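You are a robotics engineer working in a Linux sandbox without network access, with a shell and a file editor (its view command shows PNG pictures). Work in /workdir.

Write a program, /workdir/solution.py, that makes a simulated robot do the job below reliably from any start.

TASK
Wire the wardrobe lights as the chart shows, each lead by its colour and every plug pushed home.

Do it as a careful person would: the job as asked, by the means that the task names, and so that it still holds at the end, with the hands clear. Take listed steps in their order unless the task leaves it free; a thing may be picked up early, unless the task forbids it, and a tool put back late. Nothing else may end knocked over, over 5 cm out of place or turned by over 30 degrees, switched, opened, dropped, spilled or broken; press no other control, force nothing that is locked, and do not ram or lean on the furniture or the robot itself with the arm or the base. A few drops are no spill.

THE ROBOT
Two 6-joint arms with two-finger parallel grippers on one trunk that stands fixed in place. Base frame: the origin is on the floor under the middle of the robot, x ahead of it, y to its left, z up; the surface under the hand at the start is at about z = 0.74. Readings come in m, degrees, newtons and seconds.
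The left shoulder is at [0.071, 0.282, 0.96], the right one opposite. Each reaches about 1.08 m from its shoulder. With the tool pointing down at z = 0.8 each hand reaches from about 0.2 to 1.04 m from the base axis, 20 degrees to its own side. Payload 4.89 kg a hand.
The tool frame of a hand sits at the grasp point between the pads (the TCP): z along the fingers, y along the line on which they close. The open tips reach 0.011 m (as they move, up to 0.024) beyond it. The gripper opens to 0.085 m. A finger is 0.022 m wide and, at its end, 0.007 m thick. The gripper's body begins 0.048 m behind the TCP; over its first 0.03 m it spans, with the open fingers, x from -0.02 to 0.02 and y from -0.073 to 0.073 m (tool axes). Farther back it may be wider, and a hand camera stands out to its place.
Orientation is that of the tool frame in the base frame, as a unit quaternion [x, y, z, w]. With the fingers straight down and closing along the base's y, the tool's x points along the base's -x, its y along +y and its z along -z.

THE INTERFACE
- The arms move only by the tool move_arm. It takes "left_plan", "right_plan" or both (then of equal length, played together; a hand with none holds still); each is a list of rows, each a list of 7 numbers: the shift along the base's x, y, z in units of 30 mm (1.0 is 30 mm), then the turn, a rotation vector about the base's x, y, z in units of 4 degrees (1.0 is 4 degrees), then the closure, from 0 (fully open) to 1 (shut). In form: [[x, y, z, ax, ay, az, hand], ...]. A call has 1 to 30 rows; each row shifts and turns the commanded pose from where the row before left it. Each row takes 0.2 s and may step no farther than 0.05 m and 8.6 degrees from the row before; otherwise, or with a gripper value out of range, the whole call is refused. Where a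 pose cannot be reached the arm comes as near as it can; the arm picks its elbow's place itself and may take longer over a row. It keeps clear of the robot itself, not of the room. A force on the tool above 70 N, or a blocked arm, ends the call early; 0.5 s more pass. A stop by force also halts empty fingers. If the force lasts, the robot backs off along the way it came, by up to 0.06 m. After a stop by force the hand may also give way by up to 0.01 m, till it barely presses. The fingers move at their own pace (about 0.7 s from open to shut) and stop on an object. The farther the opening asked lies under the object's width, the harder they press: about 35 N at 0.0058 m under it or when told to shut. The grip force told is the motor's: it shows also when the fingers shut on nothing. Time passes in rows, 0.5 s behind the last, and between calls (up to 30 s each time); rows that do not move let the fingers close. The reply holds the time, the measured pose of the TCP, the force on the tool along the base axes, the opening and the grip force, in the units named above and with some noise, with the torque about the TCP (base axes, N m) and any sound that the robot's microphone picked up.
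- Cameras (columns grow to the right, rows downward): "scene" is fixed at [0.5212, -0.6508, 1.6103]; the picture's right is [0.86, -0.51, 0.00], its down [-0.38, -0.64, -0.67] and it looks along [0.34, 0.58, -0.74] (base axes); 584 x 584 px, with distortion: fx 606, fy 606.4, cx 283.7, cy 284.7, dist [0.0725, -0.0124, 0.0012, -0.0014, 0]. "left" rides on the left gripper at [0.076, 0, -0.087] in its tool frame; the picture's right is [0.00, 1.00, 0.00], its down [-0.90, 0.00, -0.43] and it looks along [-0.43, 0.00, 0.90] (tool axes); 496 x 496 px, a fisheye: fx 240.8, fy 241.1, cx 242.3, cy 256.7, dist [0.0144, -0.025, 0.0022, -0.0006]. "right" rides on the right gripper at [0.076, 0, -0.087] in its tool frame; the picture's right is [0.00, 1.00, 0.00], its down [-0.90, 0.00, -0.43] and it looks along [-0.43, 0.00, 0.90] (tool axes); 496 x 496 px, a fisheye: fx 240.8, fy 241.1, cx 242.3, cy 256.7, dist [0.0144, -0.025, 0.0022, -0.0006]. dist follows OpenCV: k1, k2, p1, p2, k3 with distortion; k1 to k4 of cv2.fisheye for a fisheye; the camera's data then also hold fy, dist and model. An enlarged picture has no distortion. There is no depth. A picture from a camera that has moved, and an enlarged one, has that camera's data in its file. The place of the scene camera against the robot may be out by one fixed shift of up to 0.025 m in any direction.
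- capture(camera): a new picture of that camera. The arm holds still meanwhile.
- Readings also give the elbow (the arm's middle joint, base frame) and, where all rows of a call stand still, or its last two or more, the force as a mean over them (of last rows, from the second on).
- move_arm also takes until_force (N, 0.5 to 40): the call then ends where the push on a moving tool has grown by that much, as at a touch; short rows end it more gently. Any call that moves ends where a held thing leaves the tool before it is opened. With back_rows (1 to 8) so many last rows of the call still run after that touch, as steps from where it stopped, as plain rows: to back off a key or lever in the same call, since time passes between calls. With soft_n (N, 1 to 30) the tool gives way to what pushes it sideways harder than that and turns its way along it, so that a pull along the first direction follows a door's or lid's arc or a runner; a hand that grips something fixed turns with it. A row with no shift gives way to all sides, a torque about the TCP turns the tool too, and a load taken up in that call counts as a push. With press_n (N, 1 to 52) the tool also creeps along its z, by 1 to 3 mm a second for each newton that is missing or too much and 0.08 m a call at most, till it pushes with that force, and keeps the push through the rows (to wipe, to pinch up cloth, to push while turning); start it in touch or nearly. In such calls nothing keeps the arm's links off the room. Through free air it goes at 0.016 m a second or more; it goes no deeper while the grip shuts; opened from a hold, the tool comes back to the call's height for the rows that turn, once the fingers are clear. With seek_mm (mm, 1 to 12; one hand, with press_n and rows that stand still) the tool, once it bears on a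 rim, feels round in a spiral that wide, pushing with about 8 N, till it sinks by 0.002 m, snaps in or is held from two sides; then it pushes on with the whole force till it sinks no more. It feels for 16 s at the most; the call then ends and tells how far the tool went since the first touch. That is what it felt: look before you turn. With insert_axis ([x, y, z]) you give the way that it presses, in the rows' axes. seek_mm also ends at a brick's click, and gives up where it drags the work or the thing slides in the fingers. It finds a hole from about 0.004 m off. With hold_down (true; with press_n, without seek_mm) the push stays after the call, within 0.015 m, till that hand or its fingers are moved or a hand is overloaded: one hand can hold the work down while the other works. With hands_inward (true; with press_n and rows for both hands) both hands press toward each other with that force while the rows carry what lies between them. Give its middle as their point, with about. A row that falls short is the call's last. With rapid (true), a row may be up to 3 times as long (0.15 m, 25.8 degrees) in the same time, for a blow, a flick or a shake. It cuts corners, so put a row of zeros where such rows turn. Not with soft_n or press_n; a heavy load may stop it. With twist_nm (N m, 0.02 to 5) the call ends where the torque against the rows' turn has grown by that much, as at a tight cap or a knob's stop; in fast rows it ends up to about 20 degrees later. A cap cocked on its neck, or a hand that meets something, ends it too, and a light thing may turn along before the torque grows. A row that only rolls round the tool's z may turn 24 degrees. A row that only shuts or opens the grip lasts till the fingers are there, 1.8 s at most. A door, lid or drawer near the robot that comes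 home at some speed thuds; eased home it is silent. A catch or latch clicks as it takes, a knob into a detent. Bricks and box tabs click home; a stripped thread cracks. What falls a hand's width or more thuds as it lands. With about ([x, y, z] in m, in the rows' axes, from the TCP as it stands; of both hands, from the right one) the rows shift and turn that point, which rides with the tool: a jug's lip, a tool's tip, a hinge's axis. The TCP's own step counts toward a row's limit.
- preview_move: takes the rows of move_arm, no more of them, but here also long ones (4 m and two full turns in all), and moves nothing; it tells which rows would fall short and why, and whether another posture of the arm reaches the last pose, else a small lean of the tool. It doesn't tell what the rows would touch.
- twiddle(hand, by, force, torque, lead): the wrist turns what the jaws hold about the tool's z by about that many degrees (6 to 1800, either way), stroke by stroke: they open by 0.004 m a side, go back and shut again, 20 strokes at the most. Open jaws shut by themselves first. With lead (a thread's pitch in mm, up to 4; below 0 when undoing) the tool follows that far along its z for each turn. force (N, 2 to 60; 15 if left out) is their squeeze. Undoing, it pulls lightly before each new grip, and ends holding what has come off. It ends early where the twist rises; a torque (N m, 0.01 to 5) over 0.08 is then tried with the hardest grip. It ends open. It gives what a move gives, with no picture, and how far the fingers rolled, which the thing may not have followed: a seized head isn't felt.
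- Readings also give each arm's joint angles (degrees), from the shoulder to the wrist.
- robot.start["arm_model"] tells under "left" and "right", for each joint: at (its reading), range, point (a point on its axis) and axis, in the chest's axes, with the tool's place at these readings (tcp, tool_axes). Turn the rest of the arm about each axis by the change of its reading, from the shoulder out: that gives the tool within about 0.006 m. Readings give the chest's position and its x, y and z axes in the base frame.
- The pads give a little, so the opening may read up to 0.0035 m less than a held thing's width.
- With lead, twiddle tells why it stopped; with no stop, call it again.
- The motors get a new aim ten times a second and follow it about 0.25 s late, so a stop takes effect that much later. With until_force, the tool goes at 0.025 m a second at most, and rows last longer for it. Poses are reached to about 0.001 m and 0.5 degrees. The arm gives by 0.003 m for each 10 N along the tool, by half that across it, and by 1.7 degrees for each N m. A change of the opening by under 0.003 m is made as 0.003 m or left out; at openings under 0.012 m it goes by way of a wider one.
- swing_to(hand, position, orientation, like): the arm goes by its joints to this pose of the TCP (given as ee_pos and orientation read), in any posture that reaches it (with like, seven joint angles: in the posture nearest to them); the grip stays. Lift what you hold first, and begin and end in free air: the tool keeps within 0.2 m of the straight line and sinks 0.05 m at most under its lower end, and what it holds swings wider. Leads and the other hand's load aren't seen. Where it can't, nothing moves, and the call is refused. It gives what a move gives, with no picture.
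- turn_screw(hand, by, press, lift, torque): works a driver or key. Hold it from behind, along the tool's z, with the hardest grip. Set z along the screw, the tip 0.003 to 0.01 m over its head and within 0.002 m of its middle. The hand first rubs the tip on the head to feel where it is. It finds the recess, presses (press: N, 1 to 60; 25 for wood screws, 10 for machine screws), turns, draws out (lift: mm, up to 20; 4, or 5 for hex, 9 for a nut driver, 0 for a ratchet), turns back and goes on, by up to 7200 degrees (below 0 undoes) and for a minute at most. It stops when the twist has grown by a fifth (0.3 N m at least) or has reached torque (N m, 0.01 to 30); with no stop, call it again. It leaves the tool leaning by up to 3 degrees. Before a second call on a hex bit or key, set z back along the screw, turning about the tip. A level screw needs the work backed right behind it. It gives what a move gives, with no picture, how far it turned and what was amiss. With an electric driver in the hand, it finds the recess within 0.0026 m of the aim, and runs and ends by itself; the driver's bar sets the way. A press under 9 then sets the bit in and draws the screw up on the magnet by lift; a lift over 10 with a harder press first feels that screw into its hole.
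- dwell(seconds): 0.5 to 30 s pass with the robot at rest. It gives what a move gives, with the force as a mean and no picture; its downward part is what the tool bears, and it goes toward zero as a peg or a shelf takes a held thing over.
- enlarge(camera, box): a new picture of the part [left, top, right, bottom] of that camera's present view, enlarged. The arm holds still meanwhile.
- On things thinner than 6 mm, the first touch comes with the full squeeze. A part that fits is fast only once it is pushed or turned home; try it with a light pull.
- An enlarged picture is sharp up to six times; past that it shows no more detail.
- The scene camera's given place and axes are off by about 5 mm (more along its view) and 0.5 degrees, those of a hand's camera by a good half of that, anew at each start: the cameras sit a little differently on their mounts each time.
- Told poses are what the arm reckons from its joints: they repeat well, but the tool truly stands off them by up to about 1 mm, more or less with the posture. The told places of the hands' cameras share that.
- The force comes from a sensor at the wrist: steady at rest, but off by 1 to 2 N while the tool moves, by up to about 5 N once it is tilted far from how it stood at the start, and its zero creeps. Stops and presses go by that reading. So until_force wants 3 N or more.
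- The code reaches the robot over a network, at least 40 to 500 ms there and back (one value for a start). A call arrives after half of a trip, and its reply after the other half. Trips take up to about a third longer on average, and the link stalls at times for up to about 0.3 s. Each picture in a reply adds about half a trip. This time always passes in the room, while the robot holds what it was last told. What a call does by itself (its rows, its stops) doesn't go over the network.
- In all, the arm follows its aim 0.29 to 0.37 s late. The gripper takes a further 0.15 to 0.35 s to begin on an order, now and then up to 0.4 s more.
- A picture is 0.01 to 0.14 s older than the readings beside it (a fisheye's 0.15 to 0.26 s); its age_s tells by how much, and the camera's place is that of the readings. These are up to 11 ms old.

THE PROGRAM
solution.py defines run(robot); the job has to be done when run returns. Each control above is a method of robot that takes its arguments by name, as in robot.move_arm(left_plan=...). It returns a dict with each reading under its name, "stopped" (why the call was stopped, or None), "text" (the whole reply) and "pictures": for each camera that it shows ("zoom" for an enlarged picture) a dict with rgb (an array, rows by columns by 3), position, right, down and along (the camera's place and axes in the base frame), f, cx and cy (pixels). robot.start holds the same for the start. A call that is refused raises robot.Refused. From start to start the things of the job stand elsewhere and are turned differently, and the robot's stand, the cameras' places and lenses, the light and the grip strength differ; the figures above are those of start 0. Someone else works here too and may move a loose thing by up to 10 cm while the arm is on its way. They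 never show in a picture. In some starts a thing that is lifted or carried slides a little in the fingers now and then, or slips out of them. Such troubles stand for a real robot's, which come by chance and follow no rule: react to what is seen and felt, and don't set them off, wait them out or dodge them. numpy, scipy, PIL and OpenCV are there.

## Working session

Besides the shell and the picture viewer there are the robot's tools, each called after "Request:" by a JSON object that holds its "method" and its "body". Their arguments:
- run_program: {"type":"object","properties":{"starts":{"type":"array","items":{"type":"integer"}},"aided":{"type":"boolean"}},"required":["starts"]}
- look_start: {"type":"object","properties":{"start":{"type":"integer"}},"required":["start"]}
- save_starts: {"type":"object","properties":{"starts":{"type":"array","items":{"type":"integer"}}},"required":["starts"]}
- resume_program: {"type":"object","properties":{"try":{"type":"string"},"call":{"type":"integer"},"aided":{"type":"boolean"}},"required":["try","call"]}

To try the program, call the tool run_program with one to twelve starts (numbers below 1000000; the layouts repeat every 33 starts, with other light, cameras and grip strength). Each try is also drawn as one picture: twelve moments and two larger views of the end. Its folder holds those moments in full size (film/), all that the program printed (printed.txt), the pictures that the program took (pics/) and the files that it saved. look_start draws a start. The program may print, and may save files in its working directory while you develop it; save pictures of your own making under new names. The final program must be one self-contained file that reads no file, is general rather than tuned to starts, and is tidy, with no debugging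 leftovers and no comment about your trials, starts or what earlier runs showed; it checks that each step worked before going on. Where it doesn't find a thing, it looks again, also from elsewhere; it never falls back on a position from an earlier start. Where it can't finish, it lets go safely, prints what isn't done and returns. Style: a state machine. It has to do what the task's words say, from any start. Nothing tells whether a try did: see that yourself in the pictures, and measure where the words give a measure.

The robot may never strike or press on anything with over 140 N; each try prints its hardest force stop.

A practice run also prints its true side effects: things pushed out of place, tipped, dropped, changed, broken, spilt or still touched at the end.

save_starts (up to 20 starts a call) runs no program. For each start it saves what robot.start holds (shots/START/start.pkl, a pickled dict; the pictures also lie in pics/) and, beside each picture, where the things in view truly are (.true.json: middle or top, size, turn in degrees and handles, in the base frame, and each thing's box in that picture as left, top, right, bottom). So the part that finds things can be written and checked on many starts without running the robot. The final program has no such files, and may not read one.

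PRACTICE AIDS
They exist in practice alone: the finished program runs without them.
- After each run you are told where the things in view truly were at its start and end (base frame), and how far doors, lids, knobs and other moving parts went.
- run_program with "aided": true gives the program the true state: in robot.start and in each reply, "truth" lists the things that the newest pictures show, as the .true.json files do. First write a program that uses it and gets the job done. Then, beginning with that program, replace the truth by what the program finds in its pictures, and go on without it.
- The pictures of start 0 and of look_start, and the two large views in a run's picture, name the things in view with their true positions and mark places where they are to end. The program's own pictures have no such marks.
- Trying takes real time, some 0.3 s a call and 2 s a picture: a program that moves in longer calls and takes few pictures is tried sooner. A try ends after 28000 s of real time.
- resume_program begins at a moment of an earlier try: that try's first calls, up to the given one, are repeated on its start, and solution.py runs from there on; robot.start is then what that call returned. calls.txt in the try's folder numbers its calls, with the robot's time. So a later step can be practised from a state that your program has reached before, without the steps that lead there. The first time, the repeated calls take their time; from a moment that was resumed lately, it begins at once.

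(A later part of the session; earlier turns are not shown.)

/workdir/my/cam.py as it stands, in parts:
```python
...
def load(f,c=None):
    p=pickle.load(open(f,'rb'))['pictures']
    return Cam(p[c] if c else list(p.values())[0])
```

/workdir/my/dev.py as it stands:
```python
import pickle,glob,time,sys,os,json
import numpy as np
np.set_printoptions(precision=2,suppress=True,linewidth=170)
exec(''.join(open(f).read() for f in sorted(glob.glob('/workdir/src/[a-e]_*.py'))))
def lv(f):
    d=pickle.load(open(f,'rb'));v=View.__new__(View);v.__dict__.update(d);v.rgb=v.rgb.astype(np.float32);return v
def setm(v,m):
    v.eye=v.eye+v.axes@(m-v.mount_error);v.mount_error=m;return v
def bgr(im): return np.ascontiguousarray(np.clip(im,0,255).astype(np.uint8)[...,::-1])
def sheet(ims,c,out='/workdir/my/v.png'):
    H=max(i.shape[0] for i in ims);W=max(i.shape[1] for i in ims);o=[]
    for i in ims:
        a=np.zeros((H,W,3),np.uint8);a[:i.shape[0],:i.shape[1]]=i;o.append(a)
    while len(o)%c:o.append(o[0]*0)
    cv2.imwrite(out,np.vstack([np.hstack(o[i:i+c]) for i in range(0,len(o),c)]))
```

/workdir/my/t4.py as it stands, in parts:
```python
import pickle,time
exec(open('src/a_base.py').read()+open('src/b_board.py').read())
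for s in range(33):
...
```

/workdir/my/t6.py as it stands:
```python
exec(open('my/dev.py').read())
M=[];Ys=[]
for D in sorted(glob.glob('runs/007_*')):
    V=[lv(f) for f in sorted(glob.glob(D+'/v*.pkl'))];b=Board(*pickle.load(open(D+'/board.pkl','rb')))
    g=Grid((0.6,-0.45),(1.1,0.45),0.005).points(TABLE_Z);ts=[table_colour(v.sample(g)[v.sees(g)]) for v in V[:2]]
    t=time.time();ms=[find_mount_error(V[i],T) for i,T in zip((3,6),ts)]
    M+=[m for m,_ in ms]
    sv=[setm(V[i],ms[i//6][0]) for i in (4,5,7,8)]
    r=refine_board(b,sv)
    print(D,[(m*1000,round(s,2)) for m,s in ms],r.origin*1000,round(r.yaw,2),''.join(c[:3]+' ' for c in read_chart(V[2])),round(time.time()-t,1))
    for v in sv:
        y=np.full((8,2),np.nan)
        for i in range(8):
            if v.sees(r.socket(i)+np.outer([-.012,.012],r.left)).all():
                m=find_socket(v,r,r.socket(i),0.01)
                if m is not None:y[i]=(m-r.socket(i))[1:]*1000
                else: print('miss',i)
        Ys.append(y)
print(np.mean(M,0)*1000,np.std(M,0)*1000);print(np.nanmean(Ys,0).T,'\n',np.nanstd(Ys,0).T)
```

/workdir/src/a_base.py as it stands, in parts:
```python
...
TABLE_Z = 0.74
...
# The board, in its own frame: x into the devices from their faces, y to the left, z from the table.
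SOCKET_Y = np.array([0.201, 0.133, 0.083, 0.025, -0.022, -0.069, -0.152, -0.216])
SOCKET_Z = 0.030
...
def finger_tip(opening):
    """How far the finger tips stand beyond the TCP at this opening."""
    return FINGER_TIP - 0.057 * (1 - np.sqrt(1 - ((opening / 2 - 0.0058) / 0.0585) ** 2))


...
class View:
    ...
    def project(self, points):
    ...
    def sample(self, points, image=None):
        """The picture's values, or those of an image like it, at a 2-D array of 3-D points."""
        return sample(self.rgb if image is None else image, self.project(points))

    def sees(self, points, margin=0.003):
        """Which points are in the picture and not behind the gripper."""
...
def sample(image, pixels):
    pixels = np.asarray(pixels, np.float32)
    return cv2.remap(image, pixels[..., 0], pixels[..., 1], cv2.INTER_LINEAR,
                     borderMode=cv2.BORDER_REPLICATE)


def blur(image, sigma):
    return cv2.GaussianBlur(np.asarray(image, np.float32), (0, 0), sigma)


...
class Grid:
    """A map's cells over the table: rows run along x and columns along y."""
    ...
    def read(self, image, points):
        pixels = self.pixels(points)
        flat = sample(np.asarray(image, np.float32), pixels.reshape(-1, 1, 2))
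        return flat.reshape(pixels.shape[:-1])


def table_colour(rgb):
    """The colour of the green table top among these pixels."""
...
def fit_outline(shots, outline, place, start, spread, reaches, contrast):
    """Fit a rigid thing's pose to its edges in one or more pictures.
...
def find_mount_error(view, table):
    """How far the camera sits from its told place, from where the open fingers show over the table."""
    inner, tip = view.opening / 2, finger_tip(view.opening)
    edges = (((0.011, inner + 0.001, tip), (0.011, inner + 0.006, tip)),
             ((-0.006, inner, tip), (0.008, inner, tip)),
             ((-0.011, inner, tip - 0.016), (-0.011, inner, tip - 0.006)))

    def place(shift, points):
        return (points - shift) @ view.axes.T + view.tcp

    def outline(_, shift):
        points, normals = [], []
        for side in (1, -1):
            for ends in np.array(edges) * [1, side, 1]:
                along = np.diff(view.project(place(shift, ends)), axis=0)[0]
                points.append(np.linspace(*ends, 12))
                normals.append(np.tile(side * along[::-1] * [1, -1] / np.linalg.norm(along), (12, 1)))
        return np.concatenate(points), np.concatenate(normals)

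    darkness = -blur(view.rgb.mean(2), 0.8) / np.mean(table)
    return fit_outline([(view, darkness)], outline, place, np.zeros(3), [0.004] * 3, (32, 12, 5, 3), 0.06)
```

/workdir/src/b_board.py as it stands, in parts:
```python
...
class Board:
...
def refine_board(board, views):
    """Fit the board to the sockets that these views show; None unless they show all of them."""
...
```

View /workdir/start0/pics/000_scene.png

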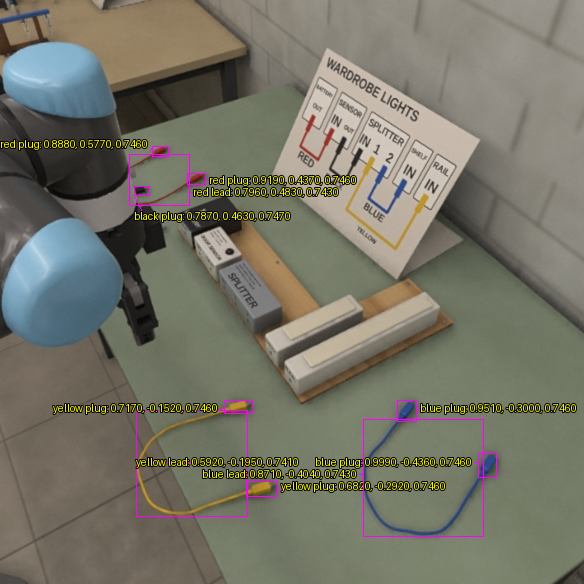

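View /workdir/my/v.png

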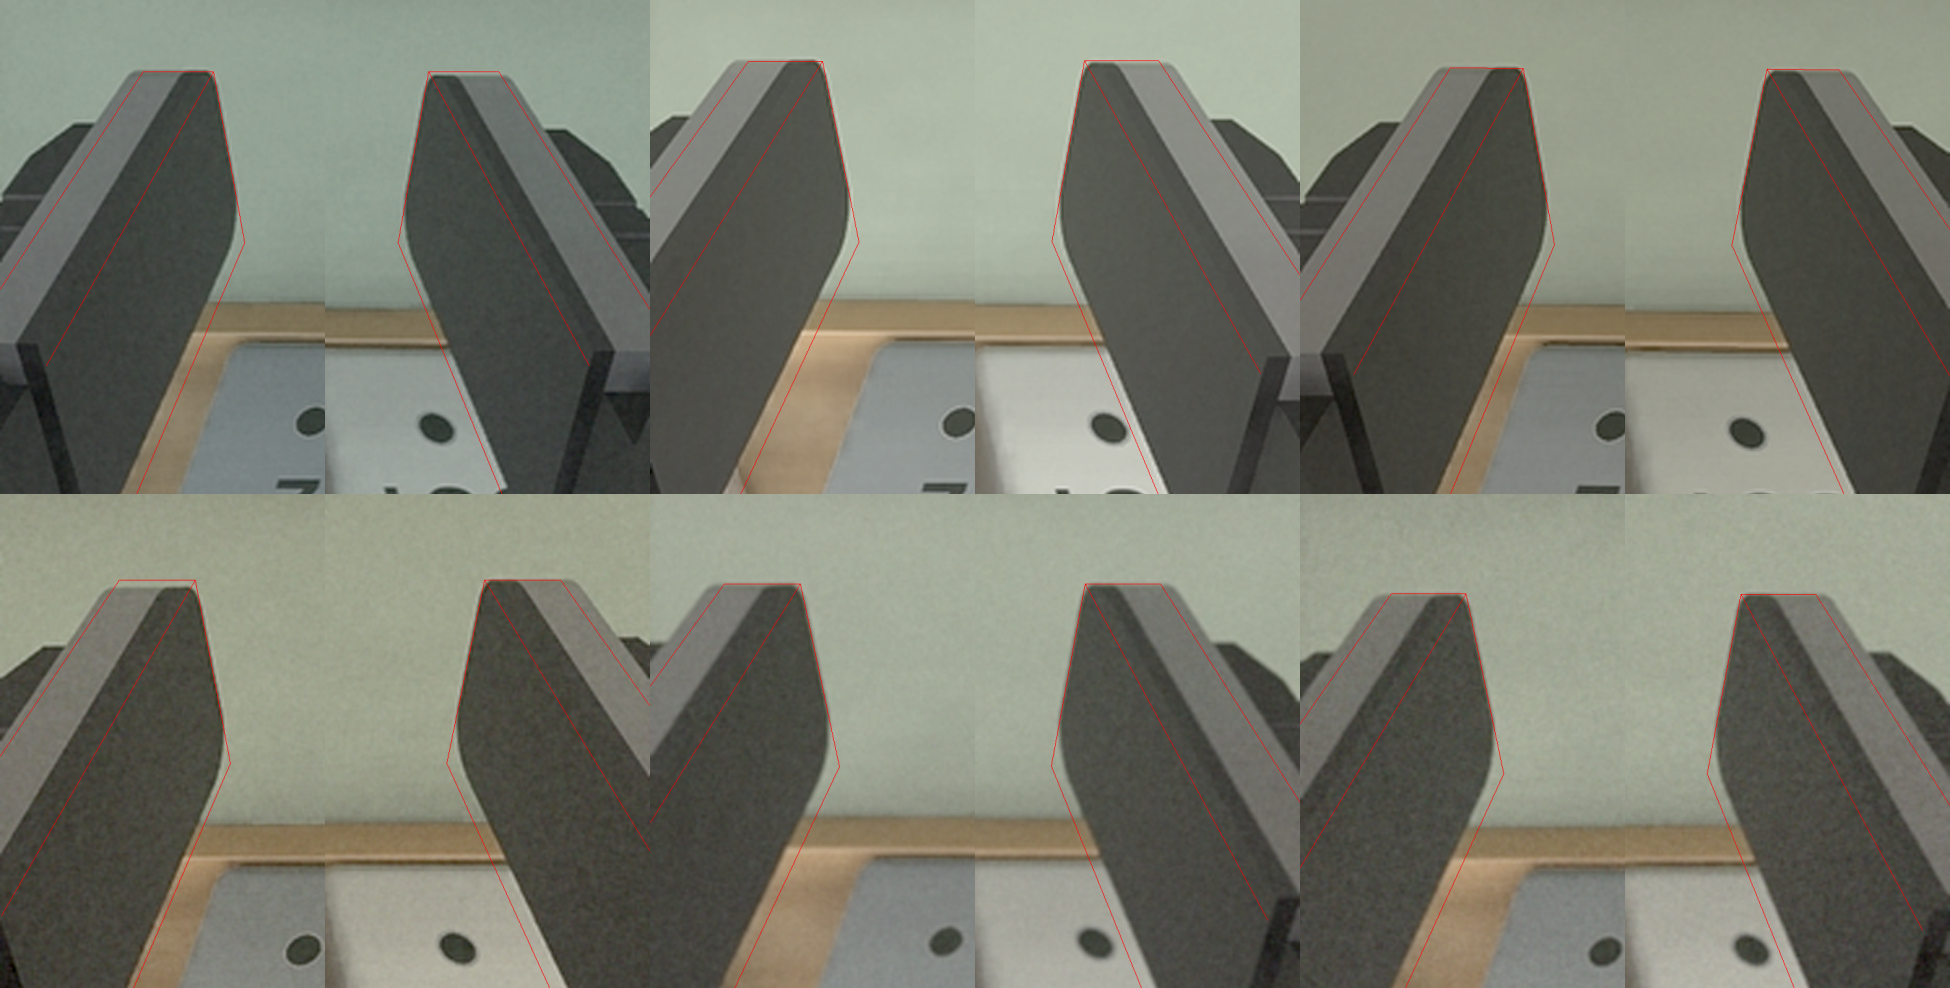

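```bash
cd /workdir && cat > my/t8.py <<'EOF'
exec(open('my/dev.py').read())
def fme(view, table, xr, dz, xf):
    inner, tip = view.opening / 2, finger_tip(view.opening)+dz
    edges = (((xr, inner + 0.0015, tip), (xr, inner + 0.006, tip)),
             ((-0.004, inner, tip), (0.008, inner, tip)),
             ((xf, inner, tip - 0.018), (xf, inner, tip - 0.007)))
    def place(shift, points):
        return (points - shift) @ view.axes.T + view.tcp
    def outline(_, shift):
        points, normals = [], []
        for side in (1, -1):
            for ends in np.array(edges) * [1, side, 1]:
                along = np.diff(view.project(place(shift, ends)), axis=0)[0]
                points.append(np.linspace(*ends, 12))
                normals.append(np.tile(side * along[::-1] * [1, -1] / np.linalg.norm(along), (12, 1)))
        return np.concatenate(points), np.concatenate(normals)
    darkness = -blur(view.rgb.mean(2), 0.8) / np.mean(table)
    return fit_outline([(view, darkness)], outline, place, np.zeros(3), [0.004] * 3, (32, 12, 5, 3), 0.06)
Ds=sorted(glob.glob('runs/007_*'))
data=[]
for D in Ds:
    V=[lv(f) for f in sorted(glob.glob(D+'/v*.pkl'))];b=Board(*pickle.load(open(D+'/board.pkl','rb')))
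    g=Grid((0.6,-0.45),(1.1,0.45),0.005).points(TABLE_Z);ts=[table_colour(v.sample(g)[v.sees(g)]) for v in V[:2]]
    data.append((V,b,ts))
for xr,dz,xf in [(0.011,0,-0.011),(0.0095,0,-0.0095),(0.009,0,-0.009),(0.009,0,-0.0085),(0.0085,0,-0.009),(0.010,-0.0005,-0.009),(0.008,0.0005,-0.009)]:
    M=[];O=[];S=[]
    for V,b,ts in data:
        for i in (3,6): setm(V[i],np.zeros(3))
        ms=[fme(V[i],T,xr,dz,xf) for i,T in zip((3,6),ts)]
        M+=[m for m,_ in ms];S+=[s for _,s in ms]
        sv=[setm(V[i],ms[i//6][0]) for i in (4,5,7,8)]
        r=refine_board(b,sv);o=r.origin*1000
        O.append([(o[0]-10+25)%50-25,(o[1]+25)%50-25,o[2]-740,r.yaw])
    print(xr,dz,xf,'M',np.mean(M,0)*1000,np.std(M,0)*1000,'S',np.mean(S).round(2),np.min(S).round(2),'O',np.mean(O,0),np.std(O,0))
EOF
python3 my/t8.py
```

```text
0.011 0 -0.011 M [1.81 0.58 0.72] [2.38 2.   3.94] S 0.66 0.53 O [-2.68  1.79 -0.6  -0.  ] [0.75 0.57 0.67 0.19]
0.0095 0 -0.0095 M [0.74 0.56 0.41] [2.4  2.01 3.97] S 0.99 0.85 O [-1.81  1.77  0.1  -0.02] [0.77 0.58 0.75 0.18]
0.009 0 -0.009 M [0.26 0.58 0.41] [2.4  2.01 3.98] S 0.76 0.67 O [-1.41  1.8   0.34 -0.02] [0.73 0.56 0.7  0.18]
0.009 0 -0.0085 M [0.23 0.58 0.44] [2.4  2.01 3.97] S 0.67 0.67 O [-1.37  1.8   0.33 -0.02] [0.73 0.56 0.7  0.18]
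0.0085 0 -0.009 M [-0.28  0.58  0.45] [2.41 2.01 3.97] S 0.67 0.65 O [-0.9   1.79  0.53 -0.02] [0.73 0.56 0.7  0.18]
0.01 -0.0005 -0.009 M [ 1.25  0.56 -0.09] [2.4  2.01 3.97] S 0.99 0.85 O [-2.47  1.77  0.34 -0.02] [0.78 0.58 0.75 0.18]
0.008 0.0005 -0.009 M [-0.81  0.58  0.98] [2.4  2.01 3.97] S 0.64 0.49 O [-0.21  1.79  0.27 -0.02] [0.73 0.56 0.7  0.18]
```

```bash
cd /workdir && python3 - <<'EOF'
import re
s=open('src/a_base.py').read()
s=s.replace("""    edges = (((0.011, inner + 0.001, tip), (0.011, inner + 0.006, tip)),
             ((-0.006, inner, tip), (0.008, inner, tip)),
             ((-0.011, inner, tip - 0.016), (-0.011, inner, tip - 0.006)))""","""    edges = (((0.0093, inner + 0.0015, tip), (0.0093, inner + 0.006, tip)),
             ((-0.004, inner, tip), (0.008, inner, tip)),
             ((-0.0097, inner, tip - 0.018), (-0.0097, inner, tip - 0.007)))""")
s=s.replace("[0.201, 0.133, 0.083, 0.025, -0.022, -0.069, -0.152, -0.216]","[0.203, 0.1328, 0.0829, 0.025, -0.022, -0.069, -0.152, -0.217]")
open('src/a_base.py','w').write(s)
EOF
python3 my/t6.py | tail -6; cat my/stats.py; python3 my/stats.py
```

```text
runs/007_start8 [(array([ 2.75, -2.37, -1.32]), np.float64(1.0)), (array([-1.54,  0.18, -2.1 ]), np.float64(1.0))] [807.45 -47.46 741.28] -0.2 red red bla bla yel blu blu yel  0.4
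[0.54 0.56 0.41] [2.4  2.01 3.97]
[[-0.06  0.02 -0.04  0.02  0.   -0.04  0.08 -0.03]
 [ 0.06  0.13  0.05 -0.11 -0.07 -0.11  0.09  0.2 ]] 
 [[0.59 0.79 0.56 0.44 0.37 0.44 0.77 0.75]
 [0.23 0.35 0.37 0.58 0.51 0.49 0.34 0.15]]
import pickle,json,numpy as np
for s in range(33):
    d=pickle.load(open(f'shots/{s}/start.pkl','rb'))
    th={}
    for c in ['scene','left','right']:
        for t in json.load(open(f'shots/{s}/pics/000_{c}.true.json'))['things']:
            th[(t['name'],tuple(t['centre']))]=t
    out=[]
    for k,t in sorted(th.items()):
        if 'plug' in t['name']:
            out.append(f"{t['name'][:3]}({t['centre'][0]:.2f},{t['centre'][1]:.2f},{t['centre'][2]*1000%100:.0f},{t['yaw']:.0f},{t['tilt']})")
        elif 'lead' not in t['name']: out.append(str(t))
    p=d['pictures']
    print(s,d['chest position'][2],' '.join(out))
    if s<8: print('   ',d['left_ee_pos'],d['right_ee_pos'],p['left']['f'],p['left']['rgb'].shape,p['left'].get('model'),p['right']['f'],p['scene']['f'],p['scene']['rgb'].shape)
0 0.9602 bla(0.77,0.32,46,-98,90) bla(0.79,0.46,47,-98,88) blu(0.95,-0.30,46,-71,90) blu(1.00,-0.44,46,-71,90) red(0.89,0.58,46,-78,90) red(0.92,0.44,46,-78,90) yel(0.68,-0.29,46,-104,90) yel(0.72,-0.15,46,-104,90)
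    [0.5372, 0.3229, 1.0231] [0.5911, -0.1677, 1.0933] 240.8 (496, 496, 3) fisheye 240.8 606.0 (584, 584, 3)
1 0.9601 bla(0.71,0.29,46,-93,90) bla(0.72,0.43,46,-93,90) blu(0.98,-0.29,46,-57,90) blu(1.05,-0.42,46,-57,90) red(0.92,0.45,46,-80,90) red(0.95,0.31,46,-80,90) yel(0.63,-0.20,46,-57,90) yel(0.71,-0.32,46,-57,90)
    [0.6455, 0.3409, 1.0986] [0.5181, -0.2139, 1.0493] 240.8 (496, 496, 3) fisheye 240.8 784.0 (584, 584, 3)
2 0.96 bla(0.67,0.45,46,-82,90) bla(0.68,0.31,46,-82,90) blu(0.97,-0.31,46,-108,90) blu(1.02,-0.17,46,-108,90) red(0.91,0.45,46,-81,90) red(0.94,0.31,46,-81,90) yel(0.57,-0.20,46,-100,90) yel(0.59,-0.06,46,-100,90)
    [0.5697, 0.2663, 1.0772] [0.6815, -0.2535, 1.0549] 240.8 (496, 496, 3) fisheye 240.8 490.7 (584, 584, 3)
3 0.9599 bla(0.76,0.25,46,-106,90) bla(0.80,0.39,46,-106,90) blu(0.96,-0.33,46,-70,90) blu(1.01,-0.46,46,-70,90) red(1.08,0.41,46,-88,90) red(1.09,0.27,46,-88,90) yel(0.76,-0.16,46,-75,90) yel(0.80,-0.30,46,-74,90)
    [0.672, 0.3312, 1.0383] [0.5494, -0.2229, 1.0748] 240.8 (496, 496, 3) fisheye 240.8 520.2 (584, 584, 3)
4 0.9601 bla(0.65,0.40,46,-65,90) bla(0.71,0.27,46,-65,90) blu(1.01,-0.37,46,-126,90) blu(1.10,-0.25,46,-126,90) red(0.89,0.36,46,-123,90) red(0.97,0.48,46,-123,90) yel(0.62,-0.32,46,-100,90) yel(0.65,-0.18,46,-100,90)
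    [0.6567, 0.285, 1.0327] [0.6772, -0.2367, 1.0217] 240.8 (496, 496, 3) fisheye 240.8 516.9 (584, 584, 3)
5 0.9601 bla(0.71,0.31,46,-127,90) bla(0.79,0.43,46,-127,90) blu(1.04,-0.30,46,-77,90) blu(1.08,-0.44,46,-77,90) red(0.95,0.44,46,-80,90) red(0.97,0.30,46,-80,90) yel(0.71,-0.18,46,-70,90) yel(0.76,-0.32,46,-70,90)
    [0.6879, 0.3346, 1.0491] [0.5765, -0.2371, 1.0865] 240.8 (496, 496, 3) fisheye 240.8 508.7 (584, 584, 3)
6 0.9599 bla(0.78,0.27,46,-68,90) bla(0.83,0.13,46,-68,90) blu(1.06,-0.47,46,-107,90) blu(1.11,-0.34,46,-106,90) red(0.99,0.27,46,-107,90) red(1.04,0.41,46,-107,90) yel(0.71,-0.38,46,-114,90) yel(0.77,-0.25,46,-114,90)
    [0.7065, 0.2605, 1.0155] [0.6382, -0.3106, 1.0267] 240.8 (496, 496, 3) fisheye 240.8 524.5 (584, 584, 3)
7 0.9601 bla(0.66,0.33,46,-57,90) bla(0.74,0.21,46,-57,90) blu(0.85,-0.38,46,-55,90) blu(0.93,-0.50,46,-55,90) red(0.84,0.45,46,-56,90) red(0.92,0.33,46,-56,90) yel(0.70,-0.20,46,-78,90) yel(0.73,-0.34,46,-78,90)
    [0.6635, 0.2962, 1.0068] [0.63, -0.2734, 1.0373] 240.8 (496, 496, 3) fisheye 240.8 788.1 (584, 584, 3)
8 0.96 bla(0.77,0.21,46,-98,90) bla(0.79,0.35,46,-98,90) blu(0.94,-0.48,46,-102,90) blu(0.96,-0.34,46,-102,90) red(1.03,0.17,46,-96,90) red(1.04,0.31,46,-96,90) yel(0.77,-0.23,46,-55,90) yel(0.85,-0.35,47,-55,89)
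9 0.9599 bla(0.73,0.36,46,-70,90) bla(0.78,0.22,46,-70,90) blu(0.91,-0.24,46,-63,90) blu(0.97,-0.37,46,-63,90) red(0.91,0.44,46,-93,90) red(0.92,0.58,46,-93,90) yel(0.76,-0.38,46,-99,90) yel(0.78,-0.23,46,-99,90)
10 0.9601 bla(0.83,0.29,47,-96,90) bla(0.85,0.43,46,-96,90) blu(0.96,-0.40,46,-70,90) blu(1.01,-0.53,46,-70,90) red(1.01,0.39,46,-88,90) red(1.02,0.24,46,-88,90) yel(0.71,-0.30,46,-75,90) yel(0.75,-0.44,46,-75,90)
11 0.9599 bla(0.81,0.29,46,-122,90) bla(0.88,0.41,46,-122,90) blu(0.99,-0.36,46,-117,90) blu(1.06,-0.23,46,-117,90) red(1.00,0.40,46,-70,90) red(1.04,0.26,46,-70,90) yel(0.77,-0.21,46,-59,90) yel(0.84,-0.33,47,-59,90)
12 0.9598 bla(0.72,0.29,46,-114,90) bla(0.78,0.42,47,-114,90) blu(0.90,-0.26,46,-85,90) blu(0.92,-0.41,46,-85,90) red(0.90,0.44,46,-82,90) red(0.91,0.29,46,-82,90) yel(0.68,-0.32,46,-125,90) yel(0.77,-0.20,46,-125,90)
13 0.9599 bla(0.66,0.39,46,-55,90) bla(0.74,0.27,46,-56,90) blu(0.87,-0.32,46,-66,90) blu(0.93,-0.45,46,-66,90) red(0.88,0.24,46,-122,90) red(0.96,0.36,46,-122,90) yel(0.58,-0.42,46,-92,90) yel(0.59,-0.28,46,-92,90)
14 0.9601 bla(0.74,0.50,46,-58,90) bla(0.81,0.38,47,-59,90) blu(0.98,-0.34,46,-123,90) blu(1.06,-0.22,46,-123,90) red(0.90,0.50,46,-84,90) red(0.92,0.36,46,-87,90) yel(0.73,-0.21,46,-104,90) yel(0.76,-0.07,46,-104,90)
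15 0.96 bla(0.80,0.33,46,-102,90) bla(0.83,0.47,46,-102,90) blu(1.10,-0.46,46,-95,90) blu(1.11,-0.32,46,-95,90) red(0.97,0.38,46,-90,90) red(0.97,0.52,46,-90,90) yel(0.74,-0.17,46,-61,90) yel(0.81,-0.30,46,-61,90)
16 0.9599 bla(0.67,0.39,46,-72,90) bla(0.71,0.26,46,-72,90) blu(0.97,-0.50,46,-112,90) blu(1.02,-0.36,46,-112,90) red(0.89,0.28,46,-51,90) red(0.98,0.17,46,-51,90) yel(0.76,-0.50,46,-98,90) yel(0.78,-0.36,46,-98,90)
17 0.96 bla(0.66,0.33,46,-104,90) bla(0.70,0.47,47,-104,90) blu(1.06,-0.30,46,-91,90) blu(1.09,-0.17,46,-94,90) red(0.85,0.54,46,-68,90) red(0.90,0.41,46,-68,90) yel(0.63,-0.37,46,-111,90) yel(0.68,-0.23,46,-111,90)
18 0.9599 bla(0.67,0.44,46,-90,90) bla(0.67,0.29,46,-90,90) blu(0.92,-0.22,46,-58,90) blu(1.00,-0.34,46,-58,90) red(0.90,0.54,46,-75,90) red(0.94,0.40,46,-75,90) yel(0.72,-0.34,46,-95,90) yel(0.73,-0.20,46,-95,90)
19 0.96 bla(0.58,0.48,46,-61,90) bla(0.65,0.35,46,-61,90) blu(0.98,-0.22,46,-61,90) blu(1.05,-0.34,46,-61,90) red(0.90,0.31,46,-92,90) red(0.90,0.45,46,-92,90) yel(0.61,-0.26,46,-106,90) yel(0.65,-0.12,46,-106,90)
20 0.96 bla(0.77,0.40,46,-94,90) bla(0.78,0.55,47,-94,90) blu(0.93,-0.18,46,-61,90) blu(1.00,-0.30,46,-58,90) red(0.89,0.56,46,-76,90) red(0.93,0.42,46,-76,90) yel(0.84,-0.19,46,-52,90) yel(0.93,-0.31,46,-53,90)
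21 0.96 bla(0.73,0.55,46,-75,90) bla(0.77,0.41,46,-75,90) blu(0.99,-0.39,46,-114,90) blu(1.05,-0.26,46,-114,90) red(0.98,0.59,46,-51,90) red(1.07,0.48,46,-51,90) yel(0.74,-0.19,46,-66,90) yel(0.80,-0.32,46,-66,90)
22 0.96 bla(0.73,0.25,46,-107,90) bla(0.78,0.39,46,-107,90) blu(0.92,-0.43,46,-93,90) blu(0.93,-0.28,46,-93,90) red(0.97,0.21,46,-93,90) red(0.98,0.35,46,-93,90) yel(0.61,-0.17,46,-59,90) yel(0.68,-0.29,46,-59,90)
23 0.96 bla(0.71,0.17,46,-105,90) bla(0.75,0.31,46,-105,90) blu(0.84,-0.48,46,-61,90) blu(0.91,-0.61,46,-61,90) red(0.90,0.34,46,-64,90) red(0.96,0.21,46,-64,90) yel(0.89,-0.56,46,-95,90) yel(0.90,-0.42,46,-95,90)
24 0.9599 bla(0.79,0.25,46,-112,90) bla(0.84,0.39,46,-112,90) blu(1.05,-0.34,46,-79,90) blu(1.08,-0.48,46,-79,90) red(1.03,0.29,46,-49,90) red(1.11,0.33,46,-3,90) yel(0.73,-0.42,46,-128,90) yel(0.82,-0.31,46,-129,90)
25 0.96 bla(0.69,0.11,46,-96,90) bla(0.71,0.26,46,-96,90) blu(1.01,-0.36,46,-72,90) blu(1.05,-0.50,46,-72,90) red(0.92,0.25,46,-114,90) red(0.98,0.38,46,-114,90) yel(0.63,-0.40,46,-113,90) yel(0.69,-0.27,46,-113,90)
26 0.9599 bla(0.74,0.36,46,-107,90) bla(0.78,0.50,46,-107,90) blu(0.95,-0.41,46,-109,90) blu(0.99,-0.27,46,-109,90) red(1.01,0.40,46,-96,90) red(1.02,0.54,46,-96,90) yel(0.74,-0.33,46,-91,90) yel(0.74,-0.18,46,-91,90)
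27 0.96 bla(0.57,0.39,46,-81,90) bla(0.59,0.25,46,-81,90) blu(0.94,-0.37,46,-121,90) blu(1.01,-0.25,46,-121,90) red(0.93,0.32,46,-95,90) red(0.94,0.46,46,-95,90) yel(0.68,-0.28,46,-63,90) yel(0.75,-0.41,46,-63,90)
28 0.96 bla(0.70,0.36,46,-116,90) bla(0.77,0.49,46,-116,90) blu(0.90,-0.46,46,-93,90) blu(0.91,-0.31,46,-93,90) red(0.91,0.42,46,-75,90) red(0.95,0.28,46,-75,90) yel(0.61,-0.33,46,-103,90) yel(0.64,-0.18,46,-103,90)
29 0.96 bla(0.59,0.32,46,-97,90) bla(0.61,0.46,46,-98,90) blu(1.01,-0.30,46,-116,90) blu(1.07,-0.17,46,-116,90) red(0.81,0.61,46,-76,90) red(0.85,0.47,46,-76,90) yel(0.60,-0.22,46,-95,90) yel(0.61,-0.08,46,-95,90)
30 0.9599 bla(0.66,0.43,46,-117,90) bla(0.72,0.56,47,-116,88) blu(0.81,-0.38,46,-90,90) blu(0.81,-0.23,46,-90,90) red(0.77,0.45,46,-123,90) red(0.85,0.57,46,-123,90) yel(0.61,-0.08,46,-53,90) yel(0.69,-0.19,46,-53,90)
31 0.9599 bla(0.72,0.29,46,-108,90) bla(0.77,0.42,46,-108,90) blu(0.98,-0.32,46,-64,90) blu(1.04,-0.45,46,-64,90) red(0.99,0.31,46,-101,90) red(1.02,0.45,46,-101,90) yel(0.72,-0.46,46,-110,90) yel(0.77,-0.33,46,-110,90)
32 0.9599 bla(0.64,0.41,46,-73,90) bla(0.68,0.27,46,-73,90) blu(0.88,-0.41,46,-94,90) blu(0.89,-0.27,46,-93,90) red(0.91,0.44,46,-85,90) red(0.92,0.30,46,-85,90) yel(0.88,-0.45,46,-98,90) yel(0.91,-0.31,46,-99,90)
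```

```bash
cd /workdir && ls runs/004_start0/pics runs/003_start0/pics runs/005_start0/pics; cat my/m.py; python3 - <<'EOF'
exec(open('my/dev.py').read())
ims=[]
for D in ['1','8','20','24']:
    for i in (1,2):
        ims.append(bgr(lv(f'runs/007_start{D}/v00{i}_survey.pkl').rgb))
sheet(ims,4)
EOF
```

```text
runs/003_start0/pics:
000_left.json
000_left.png
000_right.json
000_right.png
000_scene.json
000_scene.png
002_right.json
002_right.png
004_right.json
004_right.png
005_zoom.json
005_zoom.png
006_zoom.json
006_zoom.png
008_zoom.json
008_zoom.png
010_right.json
010_right.png
011_zoom.json
011_zoom.png

runs/004_start0/pics:
000_left.json
000_left.png
000_right.json
000_right.png
000_scene.json
000_scene.png
002_zoom.json
002_zoom.png
005_zoom.json
005_zoom.png
008_zoom.json
008_zoom.png
011_zoom.json
011_zoom.png
012_right.json
012_right.png
014_zoom.json
014_zoom.png
015_zoom.json
015_zoom.png
016_right.json
016_right.png
020_zoom.json
020_zoom.png
021_right.json
021_right.png
024_zoom.json
024_zoom.png
025_right.json
025_right.png
027_zoom.json
027_zoom.png
029_zoom.json
029_zoom.png
030_right.json
030_right.png
031_scene.json
031_scene.png

runs/005_start0/pics:
015_zoom.json
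015_zoom.png
017_zoom.json
017_zoom.png
090_zoom.json
090_zoom.png
093_zoom.json
093_zoom.png
095_zoom.json
095_zoom.png
098_zoom.json
098_zoom.png
import sys,cv2,numpy as np
# usage: m.py out cols scale files...
out=sys.argv[1];c=int(sys.argv[2]);sc=float(sys.argv[3]);fs=sys.argv[4:]
ims=[cv2.imread(f) for f in fs]
H=max(i.shape[0] for i in ims);W=max(i.shape[1] for i in ims)
o=[]
for f,i in zip(fs,ims):
    a=np.zeros((H,W,3),np.uint8);a[:i.shape[0],:i.shape[1]]=i
    a=cv2.resize(a,None,fx=sc,fy=sc,interpolation=cv2.INTER_CUBIC if sc>1 else cv2.INTER_AREA)
    cv2.putText(a,'/'.join(f.split('/')[-3:])[-40:].replace('/pics',''),(3,14),0,0.45,(0,255,255),1);o.append(a)
while len(o)%c:o.append(o[0]*0)
cv2.imwrite(out,np.vstack([np.hstack(o[i:i+c]) for i in range(0,len(o),c)]))
```

View /workdir/my/v.png

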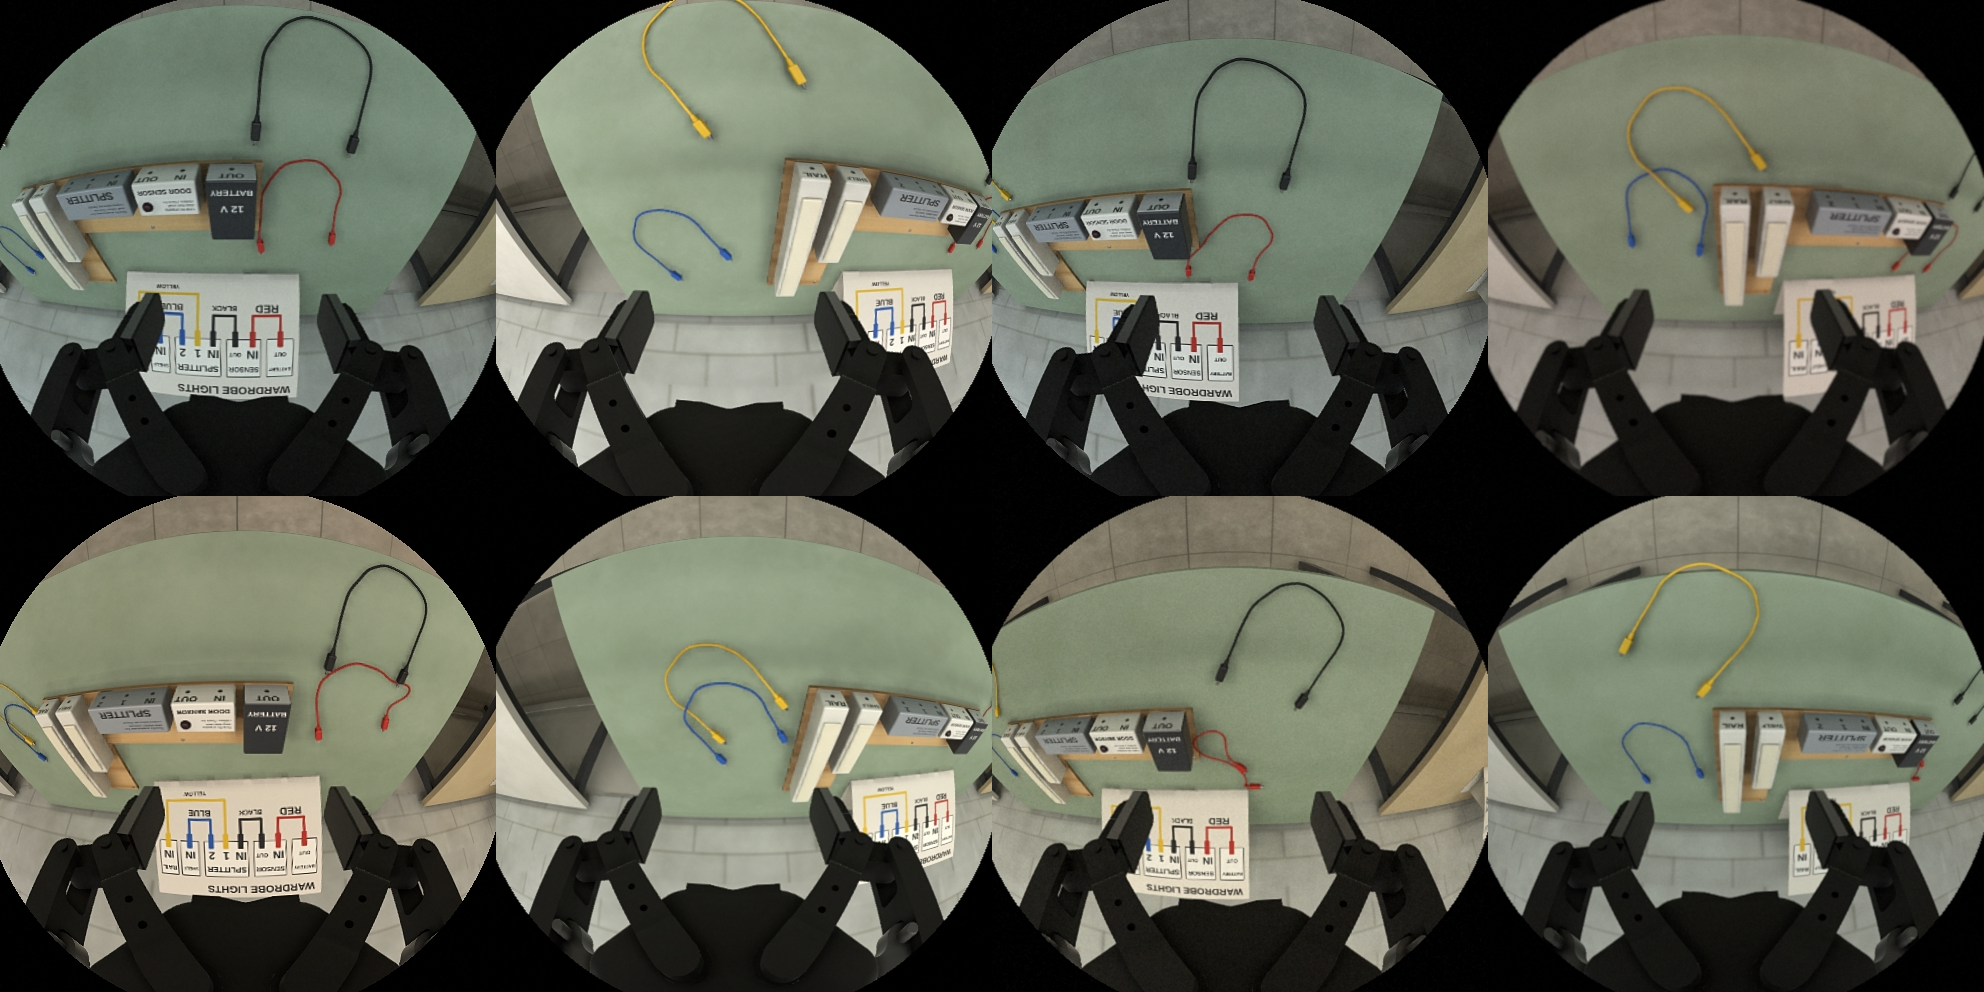

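```bash
cd /workdir && python3 my/m.py my/v.png 4 1.0 runs/004_start0/pics/0{02,05,08,11,14,15,20,24}_zoom.png
```

```text
(no output)
```

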